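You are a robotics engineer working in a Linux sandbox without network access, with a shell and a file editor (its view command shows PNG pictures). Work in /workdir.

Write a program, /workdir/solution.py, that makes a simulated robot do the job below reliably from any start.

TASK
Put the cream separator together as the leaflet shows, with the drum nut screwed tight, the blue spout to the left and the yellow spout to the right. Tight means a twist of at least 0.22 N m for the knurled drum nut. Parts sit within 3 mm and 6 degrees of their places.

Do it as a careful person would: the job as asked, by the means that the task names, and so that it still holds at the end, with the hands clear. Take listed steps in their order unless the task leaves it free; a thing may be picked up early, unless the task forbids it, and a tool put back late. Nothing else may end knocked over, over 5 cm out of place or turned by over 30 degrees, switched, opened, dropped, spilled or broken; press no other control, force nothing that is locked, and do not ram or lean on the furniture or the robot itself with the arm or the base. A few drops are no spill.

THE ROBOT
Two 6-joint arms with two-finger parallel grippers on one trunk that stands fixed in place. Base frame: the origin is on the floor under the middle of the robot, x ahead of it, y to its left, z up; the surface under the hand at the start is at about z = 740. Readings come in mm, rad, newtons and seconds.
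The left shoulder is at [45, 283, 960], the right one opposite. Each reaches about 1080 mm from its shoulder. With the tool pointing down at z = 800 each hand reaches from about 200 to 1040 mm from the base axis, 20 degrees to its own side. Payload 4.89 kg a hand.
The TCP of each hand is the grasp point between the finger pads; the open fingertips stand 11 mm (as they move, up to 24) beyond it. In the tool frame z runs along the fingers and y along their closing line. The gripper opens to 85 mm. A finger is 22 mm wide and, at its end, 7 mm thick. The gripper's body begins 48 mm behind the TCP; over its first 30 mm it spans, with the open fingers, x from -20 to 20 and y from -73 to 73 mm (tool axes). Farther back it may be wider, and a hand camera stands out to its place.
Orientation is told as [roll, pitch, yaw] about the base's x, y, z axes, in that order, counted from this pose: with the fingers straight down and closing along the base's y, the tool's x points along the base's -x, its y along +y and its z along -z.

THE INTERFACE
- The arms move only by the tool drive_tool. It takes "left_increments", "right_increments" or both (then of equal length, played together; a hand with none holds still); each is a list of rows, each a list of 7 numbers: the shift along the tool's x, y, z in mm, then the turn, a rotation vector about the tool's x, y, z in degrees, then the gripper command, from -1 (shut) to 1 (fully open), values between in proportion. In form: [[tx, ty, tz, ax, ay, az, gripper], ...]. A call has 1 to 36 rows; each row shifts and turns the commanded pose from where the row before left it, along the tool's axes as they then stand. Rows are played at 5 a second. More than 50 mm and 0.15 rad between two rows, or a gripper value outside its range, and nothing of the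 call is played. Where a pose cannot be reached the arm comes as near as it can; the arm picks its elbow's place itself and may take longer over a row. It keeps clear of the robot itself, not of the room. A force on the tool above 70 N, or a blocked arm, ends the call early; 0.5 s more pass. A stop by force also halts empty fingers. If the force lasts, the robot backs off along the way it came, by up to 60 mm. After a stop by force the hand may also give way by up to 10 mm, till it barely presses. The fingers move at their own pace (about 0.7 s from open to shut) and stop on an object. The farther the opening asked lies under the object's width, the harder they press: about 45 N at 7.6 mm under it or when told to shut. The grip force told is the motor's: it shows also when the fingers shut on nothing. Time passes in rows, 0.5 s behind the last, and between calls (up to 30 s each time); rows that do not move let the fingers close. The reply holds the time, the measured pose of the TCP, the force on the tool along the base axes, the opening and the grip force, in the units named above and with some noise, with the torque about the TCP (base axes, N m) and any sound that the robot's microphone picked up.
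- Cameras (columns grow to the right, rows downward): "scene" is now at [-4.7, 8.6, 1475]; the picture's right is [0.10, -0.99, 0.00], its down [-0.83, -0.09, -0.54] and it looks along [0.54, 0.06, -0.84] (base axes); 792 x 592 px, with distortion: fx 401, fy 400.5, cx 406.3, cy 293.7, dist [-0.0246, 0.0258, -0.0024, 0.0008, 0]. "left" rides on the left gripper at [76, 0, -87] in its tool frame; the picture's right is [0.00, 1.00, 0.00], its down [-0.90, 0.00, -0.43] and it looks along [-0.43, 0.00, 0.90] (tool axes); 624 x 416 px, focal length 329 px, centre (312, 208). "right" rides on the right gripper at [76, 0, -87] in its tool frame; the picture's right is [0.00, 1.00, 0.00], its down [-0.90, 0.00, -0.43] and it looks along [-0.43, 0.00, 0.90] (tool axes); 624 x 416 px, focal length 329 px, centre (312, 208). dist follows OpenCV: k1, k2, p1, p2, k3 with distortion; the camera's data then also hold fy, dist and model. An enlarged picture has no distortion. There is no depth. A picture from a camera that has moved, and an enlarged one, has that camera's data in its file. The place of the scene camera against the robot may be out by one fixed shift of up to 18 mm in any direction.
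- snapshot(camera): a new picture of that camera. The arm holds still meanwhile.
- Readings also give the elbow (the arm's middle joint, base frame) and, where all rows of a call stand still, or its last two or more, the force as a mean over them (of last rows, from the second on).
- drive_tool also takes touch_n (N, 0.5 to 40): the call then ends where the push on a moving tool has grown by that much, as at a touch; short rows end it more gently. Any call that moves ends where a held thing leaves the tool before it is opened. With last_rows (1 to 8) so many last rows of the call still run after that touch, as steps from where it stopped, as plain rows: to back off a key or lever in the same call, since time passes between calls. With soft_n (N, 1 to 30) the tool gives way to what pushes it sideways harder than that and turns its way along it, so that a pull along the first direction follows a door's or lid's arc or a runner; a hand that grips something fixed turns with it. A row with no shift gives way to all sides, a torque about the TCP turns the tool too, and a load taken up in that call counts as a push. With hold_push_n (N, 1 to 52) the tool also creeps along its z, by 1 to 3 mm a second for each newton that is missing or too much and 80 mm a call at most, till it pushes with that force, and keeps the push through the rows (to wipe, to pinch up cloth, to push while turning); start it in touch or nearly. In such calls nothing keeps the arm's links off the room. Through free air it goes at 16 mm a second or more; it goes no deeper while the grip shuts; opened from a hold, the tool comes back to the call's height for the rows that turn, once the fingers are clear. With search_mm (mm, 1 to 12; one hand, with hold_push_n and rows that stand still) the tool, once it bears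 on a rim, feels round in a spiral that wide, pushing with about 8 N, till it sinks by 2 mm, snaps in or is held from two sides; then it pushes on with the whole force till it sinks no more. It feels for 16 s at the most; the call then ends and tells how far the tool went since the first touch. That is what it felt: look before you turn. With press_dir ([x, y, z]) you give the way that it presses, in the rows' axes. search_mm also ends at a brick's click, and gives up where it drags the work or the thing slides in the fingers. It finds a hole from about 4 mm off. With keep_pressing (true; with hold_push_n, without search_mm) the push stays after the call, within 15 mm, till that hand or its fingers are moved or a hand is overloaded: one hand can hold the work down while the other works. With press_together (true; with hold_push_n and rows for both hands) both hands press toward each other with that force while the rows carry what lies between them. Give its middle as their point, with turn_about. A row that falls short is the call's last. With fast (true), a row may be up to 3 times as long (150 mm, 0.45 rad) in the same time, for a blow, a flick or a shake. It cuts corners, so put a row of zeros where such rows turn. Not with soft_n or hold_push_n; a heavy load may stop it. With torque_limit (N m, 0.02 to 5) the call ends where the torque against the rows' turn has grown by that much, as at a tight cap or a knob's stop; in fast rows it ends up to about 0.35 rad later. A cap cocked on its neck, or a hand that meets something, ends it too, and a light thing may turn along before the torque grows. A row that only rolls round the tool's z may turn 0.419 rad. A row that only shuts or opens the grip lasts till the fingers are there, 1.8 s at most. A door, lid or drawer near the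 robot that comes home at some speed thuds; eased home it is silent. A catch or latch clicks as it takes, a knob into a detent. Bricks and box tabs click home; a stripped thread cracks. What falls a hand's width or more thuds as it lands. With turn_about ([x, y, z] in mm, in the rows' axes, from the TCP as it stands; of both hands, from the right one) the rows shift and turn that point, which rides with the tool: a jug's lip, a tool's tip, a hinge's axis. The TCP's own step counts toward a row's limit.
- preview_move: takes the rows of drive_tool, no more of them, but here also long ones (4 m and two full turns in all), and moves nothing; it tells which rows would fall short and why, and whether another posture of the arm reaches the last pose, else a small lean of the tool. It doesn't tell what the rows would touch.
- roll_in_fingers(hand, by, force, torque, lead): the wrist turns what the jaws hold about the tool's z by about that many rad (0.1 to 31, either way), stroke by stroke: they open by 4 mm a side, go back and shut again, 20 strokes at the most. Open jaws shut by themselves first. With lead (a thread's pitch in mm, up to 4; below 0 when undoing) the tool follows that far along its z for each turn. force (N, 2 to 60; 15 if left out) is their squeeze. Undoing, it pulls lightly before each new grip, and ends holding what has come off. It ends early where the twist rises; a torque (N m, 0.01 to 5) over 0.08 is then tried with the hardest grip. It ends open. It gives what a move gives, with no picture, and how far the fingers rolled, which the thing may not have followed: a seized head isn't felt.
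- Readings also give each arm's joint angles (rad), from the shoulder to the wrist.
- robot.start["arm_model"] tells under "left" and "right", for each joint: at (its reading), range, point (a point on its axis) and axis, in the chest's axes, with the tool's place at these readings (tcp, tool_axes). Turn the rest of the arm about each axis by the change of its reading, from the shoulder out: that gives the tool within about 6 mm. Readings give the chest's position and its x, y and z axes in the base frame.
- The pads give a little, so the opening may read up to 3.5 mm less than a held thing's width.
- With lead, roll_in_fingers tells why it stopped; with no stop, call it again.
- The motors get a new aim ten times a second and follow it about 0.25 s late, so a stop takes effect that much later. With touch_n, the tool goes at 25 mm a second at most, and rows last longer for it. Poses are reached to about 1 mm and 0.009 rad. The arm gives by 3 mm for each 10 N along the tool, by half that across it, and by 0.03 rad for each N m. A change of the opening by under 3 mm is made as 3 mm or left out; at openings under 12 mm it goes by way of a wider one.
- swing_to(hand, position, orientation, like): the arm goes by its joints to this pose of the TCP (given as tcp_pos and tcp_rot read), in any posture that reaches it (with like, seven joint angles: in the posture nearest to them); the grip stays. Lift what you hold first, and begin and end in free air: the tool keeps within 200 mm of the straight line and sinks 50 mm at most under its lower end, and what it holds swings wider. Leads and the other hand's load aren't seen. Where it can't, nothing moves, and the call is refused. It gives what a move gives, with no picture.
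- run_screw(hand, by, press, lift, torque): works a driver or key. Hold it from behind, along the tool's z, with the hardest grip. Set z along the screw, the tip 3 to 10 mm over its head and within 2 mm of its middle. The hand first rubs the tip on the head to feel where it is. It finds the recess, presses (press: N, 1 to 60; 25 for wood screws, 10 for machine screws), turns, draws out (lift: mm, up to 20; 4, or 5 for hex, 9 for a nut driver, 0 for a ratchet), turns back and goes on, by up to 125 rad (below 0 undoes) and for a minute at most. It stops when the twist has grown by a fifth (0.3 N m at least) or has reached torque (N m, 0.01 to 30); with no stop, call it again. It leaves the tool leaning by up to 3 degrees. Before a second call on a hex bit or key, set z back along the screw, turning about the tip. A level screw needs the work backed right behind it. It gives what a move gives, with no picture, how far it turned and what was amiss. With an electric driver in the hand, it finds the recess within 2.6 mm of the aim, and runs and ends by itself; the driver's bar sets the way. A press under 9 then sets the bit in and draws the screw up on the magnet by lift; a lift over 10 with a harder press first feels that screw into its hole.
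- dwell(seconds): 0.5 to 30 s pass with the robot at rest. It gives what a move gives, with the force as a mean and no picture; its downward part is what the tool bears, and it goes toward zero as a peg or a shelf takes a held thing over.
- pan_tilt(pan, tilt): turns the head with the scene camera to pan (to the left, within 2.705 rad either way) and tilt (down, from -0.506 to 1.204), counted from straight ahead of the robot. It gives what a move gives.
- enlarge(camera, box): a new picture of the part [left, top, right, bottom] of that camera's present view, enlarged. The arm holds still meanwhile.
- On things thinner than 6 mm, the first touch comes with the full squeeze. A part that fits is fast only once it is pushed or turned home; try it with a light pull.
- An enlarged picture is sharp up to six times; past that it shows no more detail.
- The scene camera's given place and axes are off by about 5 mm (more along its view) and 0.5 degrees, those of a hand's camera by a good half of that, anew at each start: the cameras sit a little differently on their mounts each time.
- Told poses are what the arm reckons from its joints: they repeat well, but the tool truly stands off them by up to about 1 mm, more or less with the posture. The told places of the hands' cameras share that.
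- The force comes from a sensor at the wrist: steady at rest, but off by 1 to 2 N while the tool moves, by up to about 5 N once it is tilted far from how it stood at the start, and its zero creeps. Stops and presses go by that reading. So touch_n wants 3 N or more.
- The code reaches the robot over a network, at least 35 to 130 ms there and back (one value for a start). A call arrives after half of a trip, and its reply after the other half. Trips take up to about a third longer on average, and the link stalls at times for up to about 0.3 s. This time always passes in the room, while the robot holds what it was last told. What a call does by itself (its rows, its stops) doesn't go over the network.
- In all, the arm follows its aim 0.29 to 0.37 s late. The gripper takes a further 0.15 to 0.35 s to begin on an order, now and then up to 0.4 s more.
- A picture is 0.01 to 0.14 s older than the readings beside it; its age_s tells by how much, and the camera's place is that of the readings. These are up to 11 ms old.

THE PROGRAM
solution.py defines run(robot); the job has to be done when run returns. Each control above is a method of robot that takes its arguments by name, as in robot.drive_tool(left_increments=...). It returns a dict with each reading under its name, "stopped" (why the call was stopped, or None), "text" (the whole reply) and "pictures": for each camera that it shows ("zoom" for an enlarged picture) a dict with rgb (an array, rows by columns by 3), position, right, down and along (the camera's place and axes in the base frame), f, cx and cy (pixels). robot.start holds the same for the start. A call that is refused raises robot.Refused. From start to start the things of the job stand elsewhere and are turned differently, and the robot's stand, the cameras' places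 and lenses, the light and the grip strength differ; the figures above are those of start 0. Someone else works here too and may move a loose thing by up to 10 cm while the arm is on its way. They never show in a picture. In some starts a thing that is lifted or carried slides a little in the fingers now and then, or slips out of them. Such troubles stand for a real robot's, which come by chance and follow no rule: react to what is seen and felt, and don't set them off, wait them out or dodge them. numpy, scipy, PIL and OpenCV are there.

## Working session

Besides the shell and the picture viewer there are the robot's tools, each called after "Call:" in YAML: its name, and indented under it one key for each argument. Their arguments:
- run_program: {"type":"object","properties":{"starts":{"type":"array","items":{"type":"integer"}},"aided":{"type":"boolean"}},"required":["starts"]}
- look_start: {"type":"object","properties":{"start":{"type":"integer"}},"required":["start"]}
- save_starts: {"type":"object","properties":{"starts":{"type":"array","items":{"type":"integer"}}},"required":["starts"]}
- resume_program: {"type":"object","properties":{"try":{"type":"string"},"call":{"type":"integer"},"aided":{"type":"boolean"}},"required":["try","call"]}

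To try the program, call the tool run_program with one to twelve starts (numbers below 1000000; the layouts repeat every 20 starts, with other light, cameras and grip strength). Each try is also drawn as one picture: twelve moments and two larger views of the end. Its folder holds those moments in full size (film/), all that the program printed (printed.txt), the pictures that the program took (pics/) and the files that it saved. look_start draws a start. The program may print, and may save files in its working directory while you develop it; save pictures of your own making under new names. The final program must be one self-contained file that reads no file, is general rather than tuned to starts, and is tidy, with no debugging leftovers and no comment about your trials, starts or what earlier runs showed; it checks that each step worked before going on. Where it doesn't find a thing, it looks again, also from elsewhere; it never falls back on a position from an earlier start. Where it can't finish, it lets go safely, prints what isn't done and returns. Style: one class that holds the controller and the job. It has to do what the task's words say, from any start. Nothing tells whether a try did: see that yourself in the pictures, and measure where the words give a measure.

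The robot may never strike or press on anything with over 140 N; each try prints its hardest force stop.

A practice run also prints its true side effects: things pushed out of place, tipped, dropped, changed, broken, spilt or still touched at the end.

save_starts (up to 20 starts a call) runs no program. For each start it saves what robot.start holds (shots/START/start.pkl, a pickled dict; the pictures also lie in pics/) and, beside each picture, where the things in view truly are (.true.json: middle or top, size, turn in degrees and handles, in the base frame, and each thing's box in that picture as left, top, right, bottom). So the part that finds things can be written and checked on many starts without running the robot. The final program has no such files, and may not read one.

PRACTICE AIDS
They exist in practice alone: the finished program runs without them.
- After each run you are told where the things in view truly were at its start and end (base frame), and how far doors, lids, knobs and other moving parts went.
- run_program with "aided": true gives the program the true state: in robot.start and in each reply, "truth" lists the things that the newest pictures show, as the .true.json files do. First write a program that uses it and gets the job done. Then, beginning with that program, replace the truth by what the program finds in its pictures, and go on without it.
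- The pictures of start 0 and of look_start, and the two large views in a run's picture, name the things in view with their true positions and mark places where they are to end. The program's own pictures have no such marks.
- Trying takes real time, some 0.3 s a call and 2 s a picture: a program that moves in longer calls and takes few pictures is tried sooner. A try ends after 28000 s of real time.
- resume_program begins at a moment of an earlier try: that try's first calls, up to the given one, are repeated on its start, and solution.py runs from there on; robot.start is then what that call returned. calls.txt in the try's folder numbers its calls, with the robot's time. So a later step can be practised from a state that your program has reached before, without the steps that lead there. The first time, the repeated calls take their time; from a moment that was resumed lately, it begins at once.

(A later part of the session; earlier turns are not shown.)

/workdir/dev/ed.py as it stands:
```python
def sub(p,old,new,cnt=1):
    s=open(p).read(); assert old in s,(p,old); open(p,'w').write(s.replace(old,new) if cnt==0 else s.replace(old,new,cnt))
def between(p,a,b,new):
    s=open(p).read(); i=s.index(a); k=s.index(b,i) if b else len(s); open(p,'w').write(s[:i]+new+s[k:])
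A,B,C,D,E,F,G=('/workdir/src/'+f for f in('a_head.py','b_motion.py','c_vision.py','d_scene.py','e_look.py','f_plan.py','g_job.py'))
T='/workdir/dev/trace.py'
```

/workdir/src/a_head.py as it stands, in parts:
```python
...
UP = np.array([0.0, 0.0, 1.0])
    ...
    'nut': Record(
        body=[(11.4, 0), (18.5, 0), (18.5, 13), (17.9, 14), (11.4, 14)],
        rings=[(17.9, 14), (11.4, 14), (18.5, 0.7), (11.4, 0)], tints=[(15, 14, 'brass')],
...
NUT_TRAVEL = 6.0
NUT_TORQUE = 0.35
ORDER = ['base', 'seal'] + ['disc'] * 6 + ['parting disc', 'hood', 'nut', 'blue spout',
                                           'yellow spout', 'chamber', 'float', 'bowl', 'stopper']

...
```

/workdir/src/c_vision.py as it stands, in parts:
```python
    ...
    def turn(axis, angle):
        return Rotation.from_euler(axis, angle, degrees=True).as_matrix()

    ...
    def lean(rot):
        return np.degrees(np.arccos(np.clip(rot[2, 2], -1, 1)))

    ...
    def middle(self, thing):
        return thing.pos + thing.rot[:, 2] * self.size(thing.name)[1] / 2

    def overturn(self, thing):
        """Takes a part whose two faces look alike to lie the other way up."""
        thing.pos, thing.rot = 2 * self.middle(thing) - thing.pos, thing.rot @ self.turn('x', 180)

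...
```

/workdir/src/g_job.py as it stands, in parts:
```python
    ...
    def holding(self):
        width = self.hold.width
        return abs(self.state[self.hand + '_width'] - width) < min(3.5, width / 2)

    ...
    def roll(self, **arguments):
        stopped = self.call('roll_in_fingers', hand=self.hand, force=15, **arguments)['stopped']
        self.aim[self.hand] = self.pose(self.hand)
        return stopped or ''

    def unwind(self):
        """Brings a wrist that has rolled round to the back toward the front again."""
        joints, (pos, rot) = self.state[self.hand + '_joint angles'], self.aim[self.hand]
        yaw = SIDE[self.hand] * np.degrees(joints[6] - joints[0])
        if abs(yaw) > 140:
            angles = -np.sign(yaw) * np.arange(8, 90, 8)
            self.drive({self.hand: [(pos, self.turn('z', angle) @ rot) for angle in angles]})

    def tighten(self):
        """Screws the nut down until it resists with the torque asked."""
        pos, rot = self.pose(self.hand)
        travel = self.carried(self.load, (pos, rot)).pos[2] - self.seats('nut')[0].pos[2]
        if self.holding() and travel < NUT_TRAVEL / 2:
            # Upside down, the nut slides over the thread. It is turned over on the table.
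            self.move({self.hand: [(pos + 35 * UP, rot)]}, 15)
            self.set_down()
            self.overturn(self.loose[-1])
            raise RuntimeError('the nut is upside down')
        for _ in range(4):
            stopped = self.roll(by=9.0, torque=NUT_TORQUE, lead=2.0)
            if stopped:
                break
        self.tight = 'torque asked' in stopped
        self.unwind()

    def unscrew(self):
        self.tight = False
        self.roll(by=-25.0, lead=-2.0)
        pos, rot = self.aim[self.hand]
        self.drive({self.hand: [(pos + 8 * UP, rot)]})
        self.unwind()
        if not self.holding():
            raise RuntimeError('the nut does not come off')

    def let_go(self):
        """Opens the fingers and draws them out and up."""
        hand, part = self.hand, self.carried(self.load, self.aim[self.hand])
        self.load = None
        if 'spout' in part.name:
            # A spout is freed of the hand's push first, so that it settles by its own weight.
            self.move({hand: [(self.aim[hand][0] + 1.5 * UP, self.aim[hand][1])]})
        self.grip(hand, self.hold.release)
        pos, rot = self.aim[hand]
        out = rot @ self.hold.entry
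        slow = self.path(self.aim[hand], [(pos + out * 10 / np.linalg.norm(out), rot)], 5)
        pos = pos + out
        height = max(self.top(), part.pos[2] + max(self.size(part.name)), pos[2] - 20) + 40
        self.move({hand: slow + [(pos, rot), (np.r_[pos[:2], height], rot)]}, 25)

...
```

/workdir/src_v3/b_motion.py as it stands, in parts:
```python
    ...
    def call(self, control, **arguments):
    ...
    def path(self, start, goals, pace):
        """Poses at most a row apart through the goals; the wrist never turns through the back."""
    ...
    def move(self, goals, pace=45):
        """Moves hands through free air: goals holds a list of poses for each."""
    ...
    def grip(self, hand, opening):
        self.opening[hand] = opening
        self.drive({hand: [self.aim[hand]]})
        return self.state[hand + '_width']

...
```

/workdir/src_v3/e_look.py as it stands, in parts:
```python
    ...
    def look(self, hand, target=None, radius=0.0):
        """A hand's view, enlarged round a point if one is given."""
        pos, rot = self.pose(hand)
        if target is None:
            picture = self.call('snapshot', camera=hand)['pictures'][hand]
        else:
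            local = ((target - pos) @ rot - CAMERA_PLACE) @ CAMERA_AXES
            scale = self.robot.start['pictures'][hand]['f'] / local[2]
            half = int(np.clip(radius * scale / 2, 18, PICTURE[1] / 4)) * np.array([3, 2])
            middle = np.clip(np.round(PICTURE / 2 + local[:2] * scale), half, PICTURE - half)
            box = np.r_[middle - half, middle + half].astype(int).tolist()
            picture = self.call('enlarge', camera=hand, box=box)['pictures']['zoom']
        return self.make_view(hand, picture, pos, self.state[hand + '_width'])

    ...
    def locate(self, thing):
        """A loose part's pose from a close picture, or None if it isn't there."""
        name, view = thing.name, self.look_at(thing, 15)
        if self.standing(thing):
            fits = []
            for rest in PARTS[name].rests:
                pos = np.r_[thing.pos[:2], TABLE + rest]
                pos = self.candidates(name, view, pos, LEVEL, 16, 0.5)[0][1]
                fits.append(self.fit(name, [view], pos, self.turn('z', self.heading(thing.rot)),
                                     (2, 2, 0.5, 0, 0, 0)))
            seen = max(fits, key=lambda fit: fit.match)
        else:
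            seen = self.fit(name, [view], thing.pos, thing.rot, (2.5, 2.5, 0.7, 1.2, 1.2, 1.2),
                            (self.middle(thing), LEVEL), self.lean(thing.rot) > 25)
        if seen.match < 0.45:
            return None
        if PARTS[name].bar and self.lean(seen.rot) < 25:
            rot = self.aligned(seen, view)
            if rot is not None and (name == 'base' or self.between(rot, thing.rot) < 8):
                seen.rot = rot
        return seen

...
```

```bash
cd /workdir; cat src/c_vision.py; sed -n 1,60p src/b_motion.py
```

```text
    # ------------------------------------------------------------------ geometry

    @staticmethod
    def turn(axis, angle):
        return Rotation.from_euler(axis, angle, degrees=True).as_matrix()

    @staticmethod
    def wrap(angle, period=360):
        return (angle + period / 2) % period - period / 2

    @staticmethod
    def heading(rot):
        return np.degrees(np.arctan2(rot[1, 0], rot[0, 0]))

    @staticmethod
    def lean(rot):
        return np.degrees(np.arccos(np.clip(rot[2, 2], -1, 1)))

    @staticmethod
    def circle(radius, height, angles):
        """Points round a part's axis; the arguments broadcast against each other."""
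        radius, height, angles = np.broadcast_arrays(radius, height, np.radians(angles))
        return np.stack([radius * np.cos(angles), radius * np.sin(angles), height], -1)

    @staticmethod
    def tip(width):
        """How far the fingertips stand beyond the TCP at an opening."""
        return np.sqrt(57.5 ** 2 - (width / 2 - 5.5) ** 2) - 33

    def tool(self, yaw=0.0, tilt=0.0):
        """Orientation of a tool that points down; tilt leans the fingers away from the camera."""
        return self.turn('z', yaw) @ self.turn('y', -tilt) @ TOOL_DOWN

    @staticmethod
    def size(name):
        """A part's radius and height."""
        return np.max(PARTS[name].body, 0)

    def middle(self, thing):
        return thing.pos + thing.rot[:, 2] * self.size(thing.name)[1] / 2

    def overturn(self, thing):
        """Takes a part whose two faces look alike to lie the other way up."""
        thing.pos, thing.rot = 2 * self.middle(thing) - thing.pos, thing.rot @ self.turn('x', 180)

    def bottom(self, thing):
        """The height of a part's lowest point."""
        return TABLE + self.over_table(self.surface(thing))

    def finger_boxes(self, width):
        """One finger as boxes (x, y and z ranges in the tool frame); the other mirrors it."""
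        gap, tip = width / 2, self.tip(width)
        return [((-11, 11), (gap, gap + 7.5), (tip - 12, tip)),
                ((-11, 11), (gap, gap + 14), (tip - 38, tip - 12)),
                ((-14, 14), (gap + 3, gap + 32), (tip - 56, tip - 38)),
                ((-19, 19), (min(gap + 3, 14), 62 + gap / 4), (-85, tip - 56))]

    # ------------------------------------------------------------------ pictures

    def make_view(self, hand, picture, tcp, width):
        """A picture with its camera's corrected place; what the fingers hide is blanked."""
        left, _, right = np.linalg.svd(np.array([picture[k] for k in ('right', 'down', 'along')]).T)
        tool = left @ right @ CAMERA_AXES.T
        view = Record(hand=hand, image=picture['rgb'].astype(np.float32), f=picture['f'],
                      centre=np.array([picture['cx'], picture['cy']]), tool=(tcp, tool))
        self.mount(view, self.offsets[hand])
        hidden = np.zeros(view.image.shape[:2], np.uint8)
        for box in self.finger_boxes(width):
            corners = np.stack(np.meshgrid(*box), -1).reshape(-1, 3)
            for side in (1, -1):
                outline = self.project(view, tcp + (corners * [1, side, 1]) @ tool.T)
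                cv2.fillConvexPoly(hidden, cv2.convexHull(outline.astype(np.int32)), 1)
        margin = 1 + 2 * int(view.f / 160)
        view.image[cv2.dilate(hidden, np.ones((margin, margin), np.uint8)) > 0] = np.nan
        return view

    @staticmethod
    def mount(view, offset):
        """Corrects a view for how its camera sits on the hand (shift in mm, turn in mrad)."""
        tcp, tool = view.tool
        view.origin = tcp + tool @ (CAMERA_PLACE + offset[:3])
        view.axes = tool @ CAMERA_AXES @ Rotation.from_rotvec(offset[3:] * 1e-3).as_matrix()

    @staticmethod
    def project(view, points):
        local = (points - view.origin) @ view.axes
        return local[..., :2] / np.maximum(local[..., 2:], 5) * view.f + view.centre

    def sample(self, view, points, image=None):
        """Colours at a 2-D array of points; NaN where the view doesn't show them."""
        pixels = (self.project(view, points) - 0.5).astype(np.float32)
        return cv2.remap(view.image if image is None else image, pixels, None, cv2.INTER_LINEAR,
                         borderValue=(np.nan,) * 3)

    @staticmethod
    @cache
    def field(name):
        """The signed distance from a part's half section, at 4 cells a mm from 60 mm below it."""
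        section = np.zeros((960, 620), np.uint8)
        cv2.fillPoly(section, [np.int32((np.array(PARTS[name].body) + [0, 60]) * 4)], 1)
        return np.float32(distance_transform_edt(1 - section) - distance_transform_edt(section)) / 4

    def outside(self, name, points):
        """How far points in a part's frame lie outside its body."""
        radius, height = np.hypot(points[..., 0], points[..., 1]), points[..., 2] + 60
        column, row = np.minimum(radius, 154), np.clip(height, 0, 239)
        return (self.field(name)[(row * 4).astype(int), (column * 4).astype(int)]
                + np.hypot(radius - column, height - row))

    def exposed(self, name, points, eye):
        """Which points of a part its own body doesn't hide from an eye; all in the part's frame."""
        rays = eye - points
        rays /= np.linalg.norm(rays, axis=-1, keepdims=True)
        steps = np.arange(1.5, min(2 * self.size(name).max(), 130), dtype=np.float32)[:, None]
        path = np.float32(points[..., None, :]) + np.float32(rays[..., None, :]) * steps
        return self.outside(name, path).min(-1) > -0.4

    # ------------------------------------------------------------------ finding parts

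    def candidates(self, name, view, pos, rot, reach, step, count=1):
        """The places in the plane of a part's foot where its rings match a picture best."""
        scale = view.f / np.linalg.norm(pos - view.origin)
        image = cv2.GaussianBlur(view.image, (0, 0), max(0.4 * step * scale, 0.5))
        half = int(reach / step)
        match = seen = 0
        for height in {z for _, z in PARTS[name].rings}:
            radii = [r / step for r, z in PARTS[name].rings if z == height]
            rim = int(max(radii)) + 2
            line = np.arange(-half - rim, half + rim + 1) * step
            plane = np.stack(np.broadcast_arrays(line[None], line[:, None], height), -1)
            patch = self.sample(view, pos + plane @ rot.T, image)
            gy, gx = np.gradient(patch, axis=(0, 1))
            xx, yy, xy = (gx * gx).sum(-1), (gy * gy).sum(-1), (gx * gy).sum(-1)
            power = xx + yy + 40
            y, x = np.mgrid[-rim:rim + 1, -rim:rim + 1]
            ring = sum(np.clip(1 - abs(np.hypot(x, y) - r), 0, 1) / (2 * np.pi * r) for r in radii)
            twice = 2 * np.arctan2(y, x)
            along, across, valid = (
                cv2.filter2D(np.nan_to_num(field).astype(np.float32), -1,
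                             (ring * kernel).astype(np.float32))[rim:-rim, rim:-rim]
                for field, kernel in (((xx - yy) / power, np.cos(twice)),
                                      (2 * xy / power, np.sin(twice)), (np.isfinite(power), 1)))
            match, seen = match + along + across, seen + valid
        match = match / np.maximum(seen, 0.6 * len(PARTS[name].rings)) / PARTS[name].plain
        rows, columns = np.nonzero(match == maximum_filter(match, int(15 / step)))
        best = np.argsort(-match[rows, columns])[:count]
        return [(match[i, j], pos + rot @ [(j - half) * step, (i - half) * step, 0])
                for i, j in zip(rows[best], columns[best])]

    def outline(self, name, eye, whole):
        """The curves of a part that show as edges: points, tangents and which of them an eye sees.

        These are the rings of an upright part, or else (whole) all its corners and both flanks.
        """
        body = np.array(PARTS[name].body)
        rings = body[body[:, 0] > 0] if whole else np.array(PARTS[name].rings)
        angles = np.arange(0, 360, 3.0)
        points = self.circle(rings[:, :1], rings[:, 1:], angles)
        tangents = self.circle(1, 0 * rings[:, 1:], angles + 90)
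        real = np.ones(points.shape[:2], bool)
        if whole:
            sides = np.roll(body, -1, 0) - body
            lengths = np.linalg.norm(sides, axis=1) * (sides[:, 1] > 0)
            ends = np.r_[0, np.cumsum(lengths)]
            marks = (np.arange(120) + 0.5) / 120 * ends[-1]
            side = np.searchsorted(ends, marks) - 1
            share = (marks - ends[side]) / lengths[side]
            radius, height = (body[side] + sides[side] * share[:, None]).T
            slope = sides[side, 0] / sides[side, 1]
            cosine = (radius + slope * (eye[2] - height)) / np.hypot(*eye[:2])
            flank = np.arccos(cosine.clip(-1, 1))
            angles = np.degrees(np.arctan2(eye[1], eye[0]) + [[1], [-1]] * flank)
            points = np.vstack([points, self.circle(radius, height, angles)])
            tangents = np.vstack([tangents, self.circle(slope, 1, angles)])
            real = np.vstack([real, [abs(cosine) < 1] * 2])
        return points, tangents, real & self.exposed(name, points, eye)

    def edges(self, name, view, pos, rot, window, whole=False):
        """The edges in a picture that lie within a window (mm) of a part's outline."""
        points, tangents, shown = self.outline(name, (view.origin - pos) @ rot, whole)
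        pixels = self.project(view, pos + points @ rot.T)
        tangent = self.project(view, pos + (points + 0.01 * tangents) @ rot.T) - pixels
        normal = tangent[..., ::-1] * [1, -1] / (np.linalg.norm(tangent, axis=-1)[..., None] + 1e-9)
        scale = view.f / np.maximum((pos + points @ rot.T - view.origin) @ view.axes[:, 2], 5)
        pitch = np.maximum(window * scale, 1.2) / 10
        steps = np.arange(-16, 17)
        probes = pixels[:, :, None] + normal[:, :, None] * (pitch[..., None] * steps)[..., None]
        colours = cv2.remap(view.image, (probes - 0.5).astype(np.float32).reshape(-1, 33, 2), None,
                            cv2.INTER_LINEAR, borderValue=(np.nan,) * 3).reshape(-1, 120, 33, 3)
        slope = gaussian_filter(colours, (0, 0.7, 1.5, 0), order=(0, 0, 1, 0), truncate=3,
                                mode=('nearest', 'wrap', 'nearest', 'nearest'))[:, :, 5:-5]
        slope = np.linalg.norm(slope, axis=-1) / pitch[..., None]
        shown &= np.isfinite(slope).all(-1)
        slope = np.nan_to_num(slope)
        peaks = (slope[..., 1:-1] > slope[..., :-2]) & (slope[..., 1:-1] >= slope[..., 2:])
        merit = peaks * np.sqrt(slope[..., 1:-1]) * np.exp(-(steps[6:-6] / 12) ** 2)
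        best = merit.argmax(-1)[..., None]
        before, peak, after = (np.take_along_axis(slope, best + k, -1)[..., 0] for k in range(3))
        shift = best[..., 0] - 10 + (after - before) / (2 * (2 * peak - before - after) + 1e-9)
        found = shown & peaks.any(-1) & (peak > 1.5)
        return Record(view=view, points=points[found], normal=normal[found], scale=scale[found],
                      pixels=(pixels + normal * (pitch * shift)[..., None])[found],
                      weight=np.sqrt(peak / (peak + 8))[found], shown=shown.sum(), total=shown.size)

    def misfit(self, edges, pos, rot):
        """How far (mm) each edge lies from its ring."""
        gaps = self.project(edges.view, pos + edges.points @ rot.T) - edges.pixels
        return (gaps * edges.normal).sum(-1) / edges.scale

    def agreement(self, name, view, pos, rot, whole):
        """Near 1 where the visible outline of a part has a picture's edges right on it."""
        found = self.edges(name, view, pos, rot, 1.2, whole)
        hits = found.weight @ (abs(self.misfit(found, pos, rot)) < 0.2 + 0.4 / found.scale)
        if whole:
            return hits / max(found.shown, 150) / 0.75
        return hits / max(found.shown, found.total / 4) / PARTS[name].plain

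    def fit(self, name, views, pos, rot, play, frame=None, whole=False, windows=(2.0, 1.2, 0.8)):
        """Fits a part's outline to pictures, and tells how well it matches them.

        play: how far the pose may be off, as shifts and turns in frame, which is a pose too.
        """
        play = np.array(play, float)
        pivot, axes = frame or (pos, LEVEL)

        def moved(change):
            change = change * play
            spin = Rotation.from_rotvec(np.radians(axes @ change[3:])).as_matrix()
            return pivot + spin @ (pos - pivot) + axes @ change[:3], spin @ rot

        def residuals(change):
            pose = moved(change)
            gaps = np.concatenate([self.misfit(e, *pose) * e.weight for e in found]) / (window / 6)
            return np.concatenate([np.sign(gaps) * np.sqrt(np.log1p(gaps ** 2)), 3 * change])

        fits, loose = [], np.eye(6)[(play > 0.6 * windows[0]) & (len(views) == 1)]
        for change in [np.zeros(6)] + [sign * axis for axis in loose for sign in (1, -1)]:
            for window in windows:
                found = [self.edges(name, view, *moved(change), window, whole) for view in views]
                change = least_squares(residuals, change, x_scale=1 / np.maximum(play, 0.1),
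                                       max_nfev=15).x
            seen = Record(name=name)
            seen.pos, seen.rot = moved(change)
            seen.match = (np.mean([self.agreement(name, view, seen.pos, seen.rot, whole)
                                   for view in views]) - 0.01 * change @ change)
            fits.append(seen)
            if seen.match > 0.85:
                break
        return max(fits, key=lambda seen: seen.match)
    def __init__(self, robot):
        self.robot = robot
        self.state = robot.start
        self.aim = {hand: self.pose(hand) for hand in SIDE}
        self.opening = {hand: 85.0 for hand in SIDE}
        self.offsets = {hand: np.zeros(6) for hand in SIDE}
        self.axis = {hand: np.zeros(2) for hand in SIDE}
        self.cloth = {}
        self.edges_of_table = None
        self.leaflet = None
        self.board = []
        self.loose = []
        self.stack = []
        self.mistaken = []
        self.hand = None
        self.hold = None
        self.load = None
        self.tight = False

    # ------------------------------------------------------------------ moving

    def call(self, control, **arguments):
        try:
            reply = getattr(self.robot, control)(**arguments)
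        except self.robot.Refused as error:
            raise RuntimeError(f'{control} was refused ({error})') from error
        if 'left_tcp_pos' in reply:
            self.state = reply
        return reply

    def pose(self, hand):
        rot = Rotation.from_euler('xyz', self.state[hand + '_tcp_rot']).as_matrix() @ TOOL_DOWN
        return np.array(self.state[hand + '_tcp_pos'], float), rot

    @staticmethod
    def yaw(rot):
        return np.degrees(np.arctan2(-rot[0, 1], rot[1, 1]))

    def path(self, start, goals, pace):
        """Poses at most a row apart through the goals; the wrist never turns through the back."""
        poses = []
        for goal in goals:
            yaws = self.yaw(start[1]), self.yaw(goal[1])
            first, last = self.turn('z', -yaws[0]) @ start[1], self.turn('z', -yaws[1]) @ goal[1]
            swing = Rotation.from_matrix(first.T @ last).as_rotvec()
            angle = np.radians(abs(yaws[1] - yaws[0])) + np.linalg.norm(swing)
            count = int(np.ceil(max(np.linalg.norm(goal[0] - start[0]) / pace, angle / 0.145, 0.5)))
            for share in np.arange(1, count + 1) / count:
                rot = self.turn('z', np.interp(share, (0, 1), yaws)) @ first
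                poses.append((start[0] + share * (goal[0] - start[0]),
                              rot @ Rotation.from_rotvec(share * swing).as_matrix()))
            start = goal
        return poses

    def rows(self, hand, start, poses):
        rows = []
        for pos, rot in poses:
            spin = np.degrees(Rotation.from_matrix(start[1].T @ rot).as_rotvec())
            row = np.r_[(pos - start[0]) @ start[1], spin, self.opening[hand] / 42.5 - 1]
            rows.append(row.tolist())
```

```bash
cd /workdir; sed -n 60,269p src/b_motion.py
```

```text
            rows.append(row.tolist())
            start = pos, rot
        return rows

    def drive(self, paths, **options):
        """Plays poses for one or both hands. Tells why it stopped early, or None."""
        length = max(map(len, paths.values()))
        paths = {hand: poses + poses[-1:] * (length - len(poses)) for hand, poses in paths.items()}
        for first in range(0, length, 36):
            pieces = {hand: poses[first:first + 36] for hand, poses in paths.items()}
            rows = {hand + '_increments': self.rows(hand, self.aim[hand], poses)
                    for hand, poses in pieces.items()}
            stopped = self.call('drive_tool', **rows, **options)['stopped']
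            for hand, poses in pieces.items():
                self.aim[hand] = self.pose(hand) if stopped or 'soft_n' in options else poses[-1]
            if stopped:
                return stopped
        return None

    def move(self, goals, pace=45):
        """Moves hands through free air: goals holds a list of poses for each."""
        paths = {hand: self.path(self.aim[hand], poses, pace) + poses[-1:]
                 for hand, poses in goals.items()}
        stopped = self.drive(paths)
        if stopped:
            raise RuntimeError(stopped)
        for hand in goals:
            # The aim is known only by reckoning, so it is drawn toward the readings.
            (aim, aim_rot), (pos, rot) = self.aim[hand], self.pose(hand)
            if np.linalg.norm(pos - aim) > 8:
                self.aim[hand] = pos, rot
                raise RuntimeError(f'the {hand} arm fell short')
            error = Rotation.from_matrix(rot @ aim_rot.T).as_rotvec()
            self.aim[hand] = (aim + 0.4 * (pos - aim),
                              Rotation.from_rotvec(0.4 * error).as_matrix() @ aim_rot)

    def feel(self, hand, pos, rot, gentle=0.0, **options):
        """Moves until it gets there or touches something; the last stretch (mm) goes gently."""
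        way = pos - self.aim[hand][0]
        near = pos - way * min(gentle / max(np.linalg.norm(way), 1e-6), 1), rot
        poses = self.path(self.aim[hand], [near], 5) + self.path(near, [(pos, rot)], 2)
        return self.drive({hand: poses}, touch_n=6, **options)

    def grip(self, hand, opening):
        self.opening[hand] = opening
        self.drive({hand: [self.aim[hand]]})
        return self.state[hand + '_width']

    def reachable(self, hand, goals):
        start, poses = self.aim[hand], []
        for goal in goals:
            leg = self.path(start, [goal], 60)
            poses += leg[::-1][::6][::-1]
            start = goal
        rows = self.rows(hand, self.aim[hand], poses)
        return 'every row is in reach' in self.call('preview_move', **{hand + '_increments': rows})

    # ------------------------------------------------------------------ keeping clear

    @cache
    def hand_balls(self, opening):
        """The gripper and its camera as balls (x, y, z, radius) in the tool frame."""
        balls = [(0, 0, -88, 40), (0, 0, -150, 44), (0, 0, -242, 60), (60, 0, -105, 15),
                 (85, 0, -97, 20), (-48, 0, -102, 24)]
        for box in self.finger_boxes(opening):
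            radius = np.diff(box).min() / 2
            lines = [np.linspace(low + radius, high - radius, round((high - low) / radius / 1.4))
                     for low, high in box]
            finger = [(*p, radius) for p in product(*lines)] + [(*p, 0) for p in product(*box)]
            balls += [(x, side * y, z, r) for x, y, z, r in finger for side in (1, -1)]
        return np.array(balls)

    @cache
    def part_balls(self, name):
        """A part's surface as balls in its own frame."""
        body = np.array(PARTS[name].body)
        outline = np.vstack([np.linspace(a, b, int(np.linalg.norm(b - a) / 15) + 1, endpoint=False)
                             for a, b in zip(body, np.roll(body, -1, 0))])
        points = np.vstack([self.circle(r, z, np.linspace(0, 360, 4 * int(r / 9 + 2) + 1))
                            for r, z in outline])
        tube = [(r, 0, z, half) for r, z, half in PARTS[name].bar if 'spout' in name]
        return np.vstack([np.c_[points, np.zeros(len(points))], *tube])

    @staticmethod
    def placed(balls, pos, rot):
        return np.c_[pos + balls[:, :3] @ rot.T, balls[:, 3]]

    def surface(self, thing):
        return self.placed(self.part_balls(thing.name), thing.pos, thing.rot)

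    @staticmethod
    def arm(hand, pos, rot):
        """The wrist and forearm as balls, and how far (mm) the arm is from its limits of reach."""
        side, wrist = SIDE[hand], pos - 242 * rot[:, 2]
        shoulder = SHOULDER * [1, side, 1]
        out = (wrist - shoulder)[:2]
        bearing = np.arctan2(out[1], out[0]) + side * np.arcsin(134 / max(np.hypot(*out), 135))
        across = np.array([-np.sin(bearing), np.cos(bearing), 0])
        inward = np.cross(across, rot[:, 2])
        joint = wrist + 100 * inward / np.linalg.norm(inward)
        heel = joint + 127 * side * across
        span = np.linalg.norm(heel - shoulder)
        bend = np.arccos(np.clip((FOREARM ** 2 + span ** 2 - UPPER_ARM ** 2) / (2 * FOREARM * span),
                                 -1, 1))
        forearm = Rotation.from_rotvec(bend * across).apply((shoulder - heel) / span)
        balls = [(*joint, 60), (*heel, 60)] + [(*heel + up * forearm, 45) for up in (100, 190)]
        return np.array(balls), min(span - 155, UPPER_ARM + FOREARM - span - 5)

    def sweep(self, hand, poses, opening, held=None):
        """The balls of a hand, its arm and what it holds at each pose."""
        own = self.hand_balls(round(opening))
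        if held is not None:
            own = np.vstack([own, self.surface(held)])
        return np.array([np.vstack([self.placed(own, *pose), self.arm(hand, *pose)[0]])
                         for pose in poses])

    def distance(self, thing, points):
        """How far points are from a part."""
        local = (points - thing.pos) @ thing.rot
        gaps = self.outside(thing.name, local)
        if 'spout' in thing.name:
            radii, heights, _ = np.transpose(PARTS[thing.name].bar)
            along = np.clip(local[..., 0], 60, 115)
            tube = np.stack([along, 0 * along, np.interp(along, radii, heights)], -1)
            gaps = np.minimum(gaps, np.linalg.norm(local - tube, axis=-1) - 9)
        return gaps

    def gaps(self, balls, things, board=True):
        """For each set of balls the least gap to the things, the leaflet and the drying board."""
        points = balls[..., :3]
        x, y, z = np.moveaxis(points - TABLE * UP, -1, 0)
        gaps = [np.full(x.shape, 500.0)] + [self.distance(thing, points) for thing in things]
        if self.leaflet:
            front, right, left = self.leaflet
            face = 0.96 * (front - 10 - x) + 0.27 * z
            gaps.append(np.max([face, right - y, y - left, z - 270], 0))
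        if board:
            gaps += [np.maximum(np.hypot(x - u, y - v) - 52, z - 18) for u, v in self.board]
        return (np.min(gaps, 0) - balls[..., 3]).min(-1)

    @staticmethod
    def over_table(balls):
        return (balls[..., 2] - balls[..., 3]).min(-1) - TABLE

    def clearance(self, hand, poses, opening, things, board=True):
        """The least gap of a hand at these poses to things, walls and the limits of its reach.

        Only the fingers may come close to the table.
        """
        balls = self.sweep(hand, poses, opening)
        if self.over_table(balls).min() < 0.3:
            return -1
        x, y, _, radius = balls.T
        _, back, right, left = self.edges_of_table
        walls = np.min([back + 20 - x, y - right + WALL_GAP, left + WALL_GAP - y], 0) - radius
        return min(self.gaps(balls, things, board).min(), walls.min(),
                   self.over_table(balls[balls[..., 3] > 12]),
                   *(self.arm(hand, *pose)[1] for pose in poses))

    @staticmethod
    def carried(held, pose):
        """Where a part that is held (its pose in the tool frame) is at a pose of the tool."""
        return Record(name=held.name, pos=pose[0] + pose[1] @ held.pos, rot=pose[1] @ held.rot)

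    @staticmethod
    def in_tool(thing, pose):
        pos, rot = pose
        return Record(name=thing.name, pos=(thing.pos - pos) @ rot, rot=rot.T @ thing.rot)

    def route(self, hand, goal):
        """A way over everything to a pose; a part is carried no higher than it has to be."""
        start, held = self.aim[hand], self.load if hand == self.hand else None
        level = (min if held else max)(start[0][2], goal[0][2])
        ends = [(np.r_[pos[:2], level], rot) for pos, rot in (start, goal)]
        poses = ends[:1] + self.path(ends[0], ends[1:], 30)
        opening = self.state[hand + '_width']
        balls = self.sweep(hand, poses, opening if held else max(opening, self.opening[hand]), held)
        rises = np.zeros(len(poses))
        for _ in range(40):
            raised = balls + rises[:, None, None] * [0, 0, 1, 0]
            gaps = np.minimum(self.gaps(raised, self.stack + self.loose), self.over_table(raised))
            if gaps.min() > 14:
                break
            rises = self.hill(np.maximum(rises, maximum_filter((rises + 10) * (gaps <= 14), 3)))
        rises[[0, -1]] = np.maximum(rises[[0, -1]], [start[0][2] - level, goal[0][2] - level])
        rises = self.hill(rises)
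        corners = np.r_[True, np.diff(rises, 2) != 0, True]
        return [(pos + rise * UP, rot) for (pos, rot), rise, corner in zip(poses, rises, corners)
                if corner] + [goal]

    @staticmethod
    def hill(heights):
        """A profile with its dips filled."""
        highest = np.maximum.accumulate
        return np.minimum(highest(heights), highest(heights[::-1])[::-1])

    def travel(self, hand, pos, rot, opening=None):
        if opening is not None:
            self.opening[hand] = opening
        self.move({hand: self.route(hand, (pos, rot))}, 35 if self.load else 45)

    def park(self, hand):
        pos = np.array([430.0, 370 * SIDE[hand], 1100])
        if np.linalg.norm(self.aim[hand][0] - pos) > 20:
            self.travel(hand, pos, self.tool(), 85)

    def use(self, hand):
        """Takes the other hand out of the way."""
        self.park('right' if hand == 'left' else 'left')
        self.hand = hand
```

```bash
cd /workdir; grep -n "def recognise" -A62 src/d_scene.py; ls runs/039_start41/ | head -5; ls runs/039_start41/ | grep -i nut | head -20; cat dev/build.sh
```

```text
231:    def recognise(self, name, views, point):
232-        """The pose of a part that lies anyhow near a point, from close pictures, or None."""
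233-        point = self.middle(self.scan(name, views, point, (45, 45, 30))[0])
234-        fits = []
235-        for seen in self.scan(name, views, point, (25, 25, 20)):
236-            for play, windows in ((6, (5.0, 3.0, 2.0)), (2, (2.0, 1.2, 0.8))):
237-                seen = self.fit(name, views, seen.pos, seen.rot, [play] * 6,
238-                                (self.middle(seen), LEVEL), True, windows)
239-            fits += [seen] if seen.match > 0.55 and not self.overlaps(seen) else []
240-        if not fits:
241-            return None
242-        seen = max(fits, key=lambda seen: seen.match)
243-        if name in ('nut', 'seal') and self.lean(seen.rot) > 100:
244-            self.overturn(seen)
245-        if 'spout' in name:
246-            seen.rot = self.along_tube(seen, views)
247-        if self.bottom(seen) < TABLE + 1.5:
248-            seen.pos[2] += TABLE - self.bottom(seen)
249-        return seen
250-
251-    def calibrate(self, views, pos):
252-        """Finds how a hand's camera sits, and the motor's place, from views of the motor."""
253-        places = [self.candidates('motor', view, pos, LEVEL, 25, 0.8)[0][1] for view in views]
254-        state = np.r_[np.zeros(6), pos[:2]]
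255-
256-        def residuals(state):
257-            for view in views:
258-                self.mount(view, state[:6])
259-            gaps = [self.misfit(e, np.r_[state[6:], TABLE], LEVEL) * e.weight for e in found]
260-            return np.concatenate(gaps + [state[:6] * 0.1])
261-
262-        for softness in (1.0, 0.3, 0.2):
263-            places = [self.fit('motor', [view], place, LEVEL, (3, 3, 3, 0, 0, 0)).pos
264-                      for view, place in zip(views, places)]
265-            found = [self.edges('motor', v, place, LEVEL, 1.0) for v, place in zip(views, places)]
266-            state = least_squares(residuals, state, loss='soft_l1', f_scale=softness).x
267-            places = [np.r_[state[6:], TABLE]] * len(views)
268-        return state[:6], places[0], np.median(abs(residuals(state)))
269-
270-    def table_colour(self, views):
271-        plane = self.table_grid(np.arange(290, 660, 5.0), np.arange(-450, 620, 5.0))
272-        return np.nanmedian([self.sample(view, plane) for view in views], (0, 1, 2))
calls.txt
film
film.png
log.txt
pics
v060_locate_nut.pkl
v060_locate_nut.png
v061_gauge_nut.pkl
v061_gauge_nut.png
v062_locate_nut.pkl
v062_locate_nut.png
v063_gauge_nut.pkl
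v063_gauge_nut.png
v064_locate_nut.pkl
v064_locate_nut.png
v065_gauge_nut.pkl
v065_gauge_nut.png
v066_gauge_nut.pkl
v066_gauge_nut.png
v077_locate_nut.pkl
v077_locate_nut.png
v078_search_nut.pkl
v078_search_nut.png
v079_locate_nut.pkl
v079_locate_nut.png
#!/bin/bash
# build.sh final | dev [state.pkl [recover]]   (EXTRA=file appends an experiment)
cd /workdir
cat src/a_head.py src/b_motion.py <(echo) src/c_vision.py <(echo) src/d_scene.py <(echo) src/e_look.py src/f_plan.py src/g_job.py | awk 'NF==0{b++;next}{n=(b>0)?((($0~/^(class|def) /))?2:1):0; for(i=0;i<n;i++)print ""; b=0; print}' > solution.py
if [ "$1" = dev ]; then
  cat dev/trace.py $EXTRA >> solution.py
  if [ -n "$2" ]; then echo "RESUME='$(base64 -w0 $2)'" >> solution.py; else echo "RESUME=None" >> solution.py; fi
  echo "RECOVER='$3'" >> solution.py
fi
python3 -m py_compile solution.py && wc -l solution.py
```

```bash
cd /workdir; python3 - <<'E'
from PIL import Image
fs=['v060_locate_nut','v061_gauge_nut','v062_locate_nut','v063_gauge_nut','v064_locate_nut','v077_locate_nut']
ims=[Image.open(f'runs/039_start41/{f}.png').convert('RGB').resize((520,347)) for f in fs]
W=Image.new('RGB',(1560,694))
for i,im in enumerate(ims): W.paste(im,((i%3)*520,(i//3)*347))
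W.save('t.png')
E
cat dev/trace.py | head -120
```

```text
# ---- development tracing (not part of the final program)
import pickle as _pk, time as _tm, traceback as _tb
from PIL import Image as _Im
np.set_printoptions(suppress=True, precision=1, linewidth=200)
_NM={'separator motor':'motor','drum base':'base','rubber seal':'seal','cone disc':'disc','parting disc':'parting disc','drum hood':'hood','skim milk spout':'blue spout','cream spout':'yellow spout','float chamber':'chamber','float':'float','milk bowl':'bowl','milk stopper':'stopper','knurled drum nut':'nut'}
def _f(x):
    if isinstance(x,Record) and hasattr(x,'hold'): return f"<way yaw{SeparatorJob.yaw(x.rot):.0f} lean{SeparatorJob.lean(x.rot@TOOL_DOWN):.0f} hold t{x.hold.tilt} w{x.hold.width} {'usual' if x.hold.usual else x.hold.pos} out{np.linalg.norm(x.out):.0f}>"
    if isinstance(x,Record) and hasattr(x,'pos'):
        s=f"<{x.name} {np.round(x.pos,1)} h{SeparatorJob.heading(x.rot):.1f} l{SeparatorJob.lean(x.rot):.1f}"
        return s+(f" m{x.match:.2f}>" if hasattr(x,'match') else '>')
    if isinstance(x,Record): return '<view>'
    if isinstance(x,(list,tuple)): return '['+', '.join(map(_f,x))+']' if not(len(x) and isinstance(x[0],Record) and hasattr(x[0],'image')) else '<views>'
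    if isinstance(x,np.ndarray) and x.shape==(3,3): return f'R(yaw{SeparatorJob.yaw(x):.0f} lean{SeparatorJob.lean(x@TOOL_DOWN):.0f})'
    if isinstance(x,np.ndarray): return str(np.round(x,1))
    if isinstance(x,float): return f'{x:.2f}'
    return str(x)[:70]
class Traced(SeparatorJob):
    n=0; pics=0; ctx=[]; truth=None; last_pic=None
    def build(self):
        try: SeparatorJob.build(self)
        except Exception as e:
            if not isinstance(e,RuntimeError): _tb.print_exc(file=__import__('sys').stdout)
            raise
    def say(self,*a):
        line=' '.join([f"[{self.state['clock']:.0f}s c{self.n}]",*map(str,a)])
        open('log.txt','a').write(line+'\n')
        if any(k in line for k in('heard','  search','set_down','] end')) or 'STOP' in line and 'torque asked' not in line: print(line[:120])
    def call(self,control,**k):
        r=super().call(control,**k); self.n+=1
        if r.get('truth') is not None: self.truth=r['truth']
        if control!='preview_move':
            heard=[l for l in r['text'].split('\n') if l.startswith('heard')]
            if heard: self.say('   ',heard)
            if r.get('stopped') and 'as was asked' not in r['stopped']: self.say('   STOP',r['stopped'][:150])
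        elif 'every row is in reach' not in r: self.say('   preview',r['text'][:200].replace('\n',' '))
        if control=='roll_in_fingers': self.say('   roll',r.get('fingers rolled'),r.get('strokes'),self.pose(k['hand'])[0])
        return r
    def make_view(self,hand,picture,tcp,width):
        self.pics+=1; tag=f"v{self.pics:03d}_{self.ctx[-1] if self.ctx else ''}".replace(' ','-'); self.last_pic=tag
        p={k:v for k,v in picture.items() if k!='rgb'}
        p.update(hand=hand,tcp=(tcp,self.pose(hand)[1]),width=width,truth=self.truth,offsets=self.offsets[hand],cloth=self.cloth,load=self.load and vars(self.load),stack=[vars(t) for t in self.stack],loose=[vars(t) for t in self.loose],table=self.edges_of_table,leaflet=self.leaflet,board=self.board)
        _pk.dump(p,open(tag+'.pkl','wb')); _Im.fromarray(picture['rgb']).save(tag+'.png')
        return super().make_view(hand,picture,tcp,width)
    def true(self,thing):
        c=[t for t in self.truth or [] if _NM.get(t['name'])==thing.name]
        if not c: return ''
        mid=thing.pos+thing.rot@[29*('spout' in thing.name),0,self.size(thing.name)[1]/2]
        t=min(c,key=lambda t:np.linalg.norm(np.array(t['centre'])-mid))
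        return f"| true-est {np.round(np.array(t['centre'])-mid,1)} yaw{t['yaw']} tilt{t['tilt']}"
    def save_state(self):
        d={k:v for k,v in vars(self).items() if k not in('robot','state','truth') and not callable(v)}
        def plain(v):
            if isinstance(v,Record): return {'__rec':{k:plain(x) for k,x in vars(v).items()}}
            if isinstance(v,list): return [plain(x) for x in v]
            return v
        _pk.dump({k:plain(v) for k,v in d.items()},open(f'state_c{self.n:04d}.pkl','wb'))
    def feel(self,hand,pos,rot,*a,**k):
        r=super().feel(hand,pos,rot,*a,**k)
        self.say('  feel','touch' if r else 'free',f"at {self.pose(hand)[0]} vs goal {self.pose(hand)[0]-pos} F{self.state[hand+'_wrist_force']} w{self.state[hand+'_width']}")
        return r
    def restore(self):
        def rec(v):
            if isinstance(v,dict) and '__rec' in v: return Record(**{k:rec(x) for k,x in v['__rec'].items()})
            if isinstance(v,list): return [rec(x) for x in v]
            return v
        import base64
        vars(self).update({k:rec(v) for k,v in _pk.loads(base64.b64decode(RESUME)).items()})
        self.robot.start.setdefault('pictures',{})
        for h in SIDE: self.robot.start['pictures'].setdefault(h,{'f':self.__dict__.get('f0',{}).get(h,328.6)})
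def _wrap(name):
    def method(self,*a,**k):
        what=next((x.name if isinstance(x,Record) else x for x in a if isinstance(x,Record) and hasattr(x,'name') or isinstance(x,str) and x in PARTS),self.load.name if self.load else '')
        if name in('install','recover'): self.say('=====',name,what); self.save_state()
        self.ctx.append(name+'_'+what); t=_tm.process_time()
        try: r=getattr(SeparatorJob,name)(self,*a,**k)
        except Exception as e:
            if not hasattr(e,'told'): self.say(name,'RAISED',repr(e)[:200]); e.told=1
            raise
        finally: self.ctx.pop()
        extra=''
        if name in('locate','inspect','recognise'): extra=(self.true(r) if r else '')+' '+str(self.last_pic)+(' NOTSEATED' if name=='inspect' and not(r and r.seated) else '')
        if name=='gauge':
            before=a[0]; extra=f'm{r.match:.2f} d_in_tool {np.round(r.pos-before.pos,1)} {np.round(np.degrees(Rotation.from_matrix(r.rot@before.rot.T).as_rotvec()),1)} '+self.true(self.carried(r,self.pose(self.hand)))+' '+self.last_pic
            self.say('  gauge',extra); return r
        if name=='locate': a=()
        if name.startswith('plan'): extra=self.hand
        if name=='take_stock': extra=' '.join(f'{t.name[:4]}({t.pos[0]:.0f},{t.pos[1]:.0f}){getattr(t,"match",0):.2f}' for t in self.loose)+f' leaflet {np.array(self.leaflet)} table {np.array(self.edges_of_table)}'; a=()
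        if name in('find_motor','face_motor','measure_motor'): extra=_f(self.stack[0])+self.true(self.stack[0])+str(self.axis)
        if name not in('install','take','survey','recover'): self.say(' ',name,_f(list(a)) if a else '','->',_f(r),extra,f'cpu{_tm.process_time()-t:.1f}' if _tm.process_time()-t>2 else '')
        return r
    setattr(Traced,name,method)
for _n in 'install recover take plan_seating plan_shift locate search gauge inspect grip find_motor take_stock face_motor survey calibrate set_down measure_motor examine recognise verify'.split(): _wrap(_n)
def run(robot):
    if 'left_tcp_pos' not in robot.start: robot.start.update(robot.dwell(seconds=0.5))
    job=Traced(robot)
    try:
        if RESUME: job.restore(); job.prepare=(job.recover if RECOVER else lambda: None)
        else: job.f0={h:robot.start['pictures'][h]['f'] for h in SIDE}
        job.assemble()
    except Exception: _tb.print_exc(file=__import__('sys').stdout)
    job.say('end')
```

View /workdir/t.png

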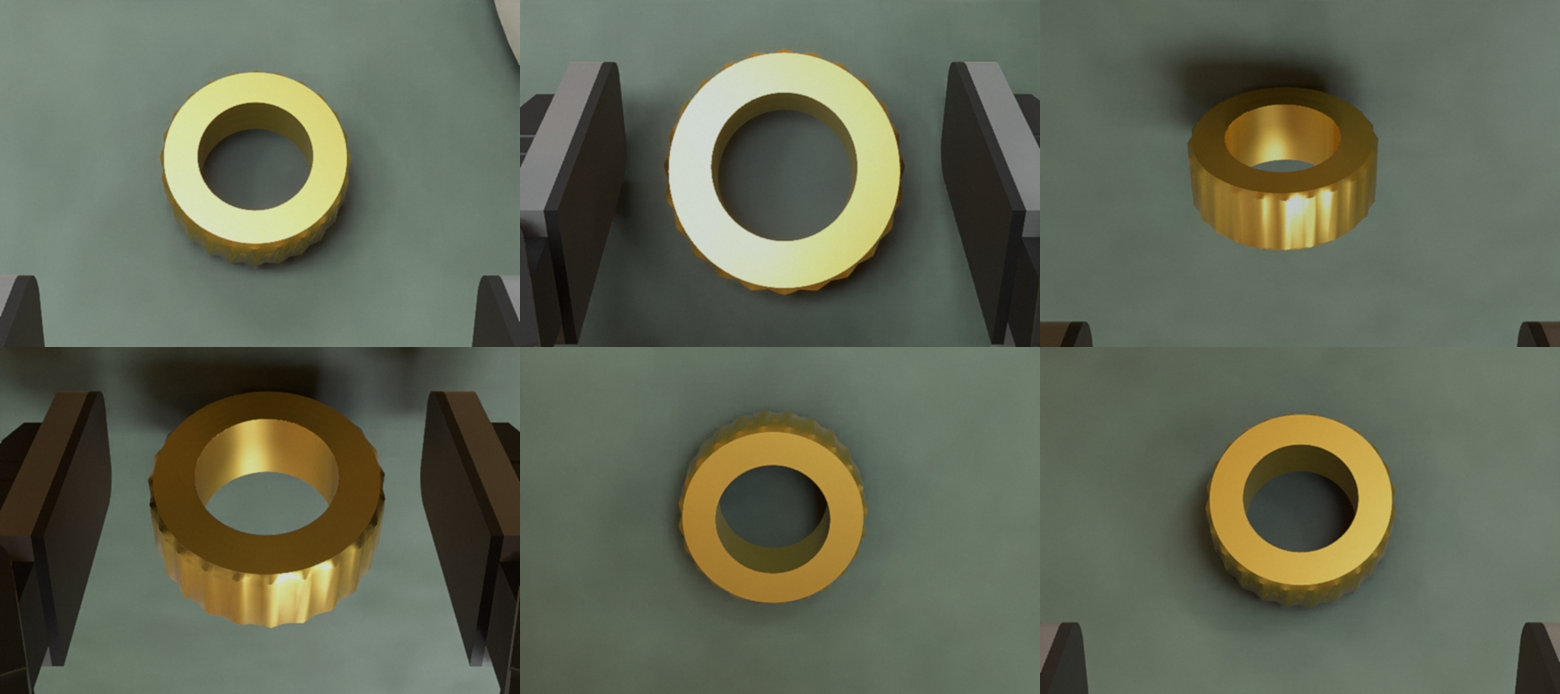

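```bash
cd /workdir; grep -n "fell short" -B4 runs/039_start44/log.txt | cut -c1-240 | head -40; grep -n "fell short" -B5 runs/039_start43/log.txt | cut -c1-240 | head -20; tail -12 runs/039_start44/calls.txt | cut -c1-260; for d in runs/036_start*; do tail -1 $d/calls.txt | cut -c1-30; done
```

```text
1074-[9744s c3871]   inspect [seal, -25.00] -> None  v1419_inspect_seal NOTSEATED 
1075-[9773s c3887]   inspect [seal, 0.06] -> None  v1428_inspect_seal NOTSEATED 
1076-[9778s c3889]   inspect [seal, 70.06] -> None  v1429_inspect_seal NOTSEATED 
1077-[9785s c3891]   inspect [seal, -69.94] -> None  v1430_inspect_seal NOTSEATED 
1078:[9793s c3894] examine RAISED RuntimeError('the right arm fell short')
1079-[9793s c3894] ===== recover 
1080:[9795s c3895] survey RAISED RuntimeError('the right arm fell short')
--
1110-[10185s c4037]   examine [disc, [564.7 152.4 876.9]] -> False  cpu14.0
1111-[10220s c4053]   inspect [seal, -0.07] -> None  v1489_inspect_seal NOTSEATED 
1112-[10224s c4055]   inspect [seal, 69.93] -> None  v1490_inspect_seal NOTSEATED 
1113-[10231s c4057]   inspect [seal, -70.07] -> None  v1491_inspect_seal NOTSEATED 
1114:[10239s c4060] examine RAISED RuntimeError('the right arm fell short')
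1115-[10239s c4060] ===== recover 
1116:[10241s c4061] survey RAISED RuntimeError('the right arm fell short')
--
1146-[10630s c4203]   examine [disc, [564.7 152.4 876.9]] -> False  cpu14.1
1147-[10666s c4219]   inspect [seal, -0.01] -> None  v1550_inspect_seal NOTSEATED 
1148-[10670s c4221]   inspect [seal, 69.99] -> None  v1551_inspect_seal NOTSEATED 
1149-[10676s c4223]   inspect [seal, -70.01] -> None  v1552_inspect_seal NOTSEATED 
1150:[10689s c4229] examine RAISED RuntimeError('the right arm fell short')
1151-[10689s c4229] ===== recover 
1152:[10691s c4230] survey RAISED RuntimeError('the right arm fell short')
234-[961s c440] install RAISED RuntimeError('the nut does not go onto its seat')
235-[961s c440] ===== recover nut
236-[963s c441]    STOP stopped in row 8 (right hand): the held thing left the tool; the commanded pose is now the measured one
237-[963s c441] set_down RAISED RuntimeError('stopped in row 8 (right hand): the held thing left the tool; the commanded pose is now the measured one')
238-[965s c442]   grip [right, 54] -> 54.10  
239:[967s c443] recover RAISED RuntimeError('the right arm fell short')
4221 10670.4 s enlarge
4222 10676.5 s drive_tool
4223 10676.6 s enlarge
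4224 10681.6 s drive_tool
4225 10681.7 s preview_move
4226 10684.7 s drive_tool
4227 10684.8 s enlarge
4228 10685.1 s preview_move
4229 10688.9 s drive_tool
4230 10690.8 s drive_tool
4231 10692.4 s drive_tool
4232 10696.7 s drive_tool
336 715.9 s drive_tool
343 719.6 s drive_tool
345 698.6 s drive_tool
391 777.7 s drive_tool
328 671.1 s drive_tool
328 678.2 s drive_tool
336 680.7 s drive_tool
420 834.1 s drive_tool
346 699.7 s drive_tool
338 695.6 s drive_tool
340 733.5 s drive_tool
344 723.9 s drive_tool
```

```bash
cd /workdir; python3 - <<'E'
import sys; sys.path.insert(0,'dev')
from ed import *
sub(A,"""        body=[(11.4, 0), (18.5, 0), (18.5, 13), (17.9, 14), (11.4, 14)],""",
"""        body=[(11.4, 0), (17.9, 0), (18.5, 1), (18.5, 13), (17.9, 14), (11.4, 14)],""")
sub(A,"""NUT_TORQUE = 0.35
""","""NUT_TORQUE = 0.35
TIME_ALLOWED = 3000
""")
sub(C,'''    def overturn(self, thing):
        """Takes a part whose two faces look alike to lie the other way up."""
        thing.pos, thing.rot = 2 * self.middle(thing) - thing.pos, thing.rot @ self.turn('x', 180)
''','''    def overturned(self, thing):
        """A part whose two faces look alike, taken to lie the other way up."""
        return Record(**{**vars(thing), 'pos': 2 * self.middle(thing) - thing.pos,
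                         'rot': thing.rot @ self.turn('x', 180)})
''')
sub(D,"""            self.overturn(seen)
""","""            seen = self.overturned(seen)
""")
sub(E,'''        """A hand's view, enlarged round a point if one is given."""
''','''        """A hand's view, enlarged round a point if one is given."""
        if self.state['clock'] > TIME_ALLOWED:
            raise TimeoutError('the search for a way on takes too long')
''')
sub(E,'''        """A loose part's pose from a close picture, or None if it isn't there."""
''','''        """A loose part's pose from a close picture, or None if it isn't there."""
        if thing.name == 'nut' and self.lean(thing.rot) > 170:
            seen = self.locate(self.overturned(thing))
            return seen and self.overturned(seen)
''')
sub(G,"""            self.overturn(self.loose[-1])
""","""            self.loose[-1] = self.overturned(self.loose[-1])
""")
between(G,"    def unscrew(self):","    def let_go(self):",'''    def weight(self):
        return -self.call('dwell', seconds=0.5)[self.hand + '_wrist_force'][2]

    def unscrew(self):
        """Turns the nut off its thread, and tries whether it lifts without the drum."""
        hand, self.tight = self.hand, False
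        self.roll(by=-22.0)
        self.unwind()
        (pos, rot), tare = self.aim[hand], self.weight()
        self.grip(hand, 0)
        self.move({hand: [(pos + 5 * UP, rot)]})
        if self.weight() > tare + 2.5 or not self.holding():
            self.move({hand: [(pos, rot)]})
            self.let_go()
            raise RuntimeError('the nut does not come off')

''')
E
grep -n "def between" -A8 dev/ed.py; grep -n "def unscrew" -B3 -A20 src/g_job.py; for f in runs/02[7-9]*/log.txt runs/034*/log.txt; do grep -A1 "gauge_nut" $f | grep "feel touch" | sed 's/.*vs goal//' | cut -c1-20; done | tr -d '[]F' | awk '{printf "%s ", $3}'
```

```text
3:def between(p,a,b,new):
4-    s=open(p).read(); i=s.index(a); k=s.index(b,i) if b else len(s); open(p,'w').write(s[:i]+new+s[k:])
5-A,B,C,D,E,F,G=('/workdir/src/'+f for f in('a_head.py','b_motion.py','c_vision.py','d_scene.py','e_look.py','f_plan.py','g_job.py'))
6-T='/workdir/dev/trace.py'
149-    def weight(self):
150-        return -self.call('dwell', seconds=0.5)[self.hand + '_wrist_force'][2]
151-
152:    def unscrew(self):
153-        """Turns the nut off its thread, and tries whether it lifts without the drum."""
154-        hand, self.tight = self.hand, False
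155-        self.roll(by=-22.0)
156-        self.unwind()
157-        (pos, rot), tare = self.aim[hand], self.weight()
158-        self.grip(hand, 0)
159-        self.move({hand: [(pos + 5 * UP, rot)]})
160-        if self.weight() > tare + 2.5 or not self.holding():
161-            self.move({hand: [(pos, rot)]})
162-            self.let_go()
163-            raise RuntimeError('the nut does not come off')
164-
165-    def let_go(self):
166-        """Opens the fingers and draws them out and up."""
167-        hand, part = self.hand, self.carried(self.load, self.aim[self.hand])
168-        self.load = None
169-        if 'spout' in part.name:
170-            # A spout is freed of the hand's push first, so that it settles by its own weight.
171-            self.move({hand: [(self.aim[hand][0] + 1.5 * UP, self.aim[hand][1])]})
172-        self.grip(hand, self.hold.release)
12.3 12.2 12.3 12.4 12.3 12.4 12.3 12.3 12.3 12.3 12.3 12.4 12.3 12.5 12.2 12. 12.3 12.4 12.2 12. 12.2 12.7 12.2 12.4 12.2 12.3 12.3 12.3 12.2 12.6 12.3 12.3 12.4 12.1 12.4 12.5 12.4 12.1 12.4 
```

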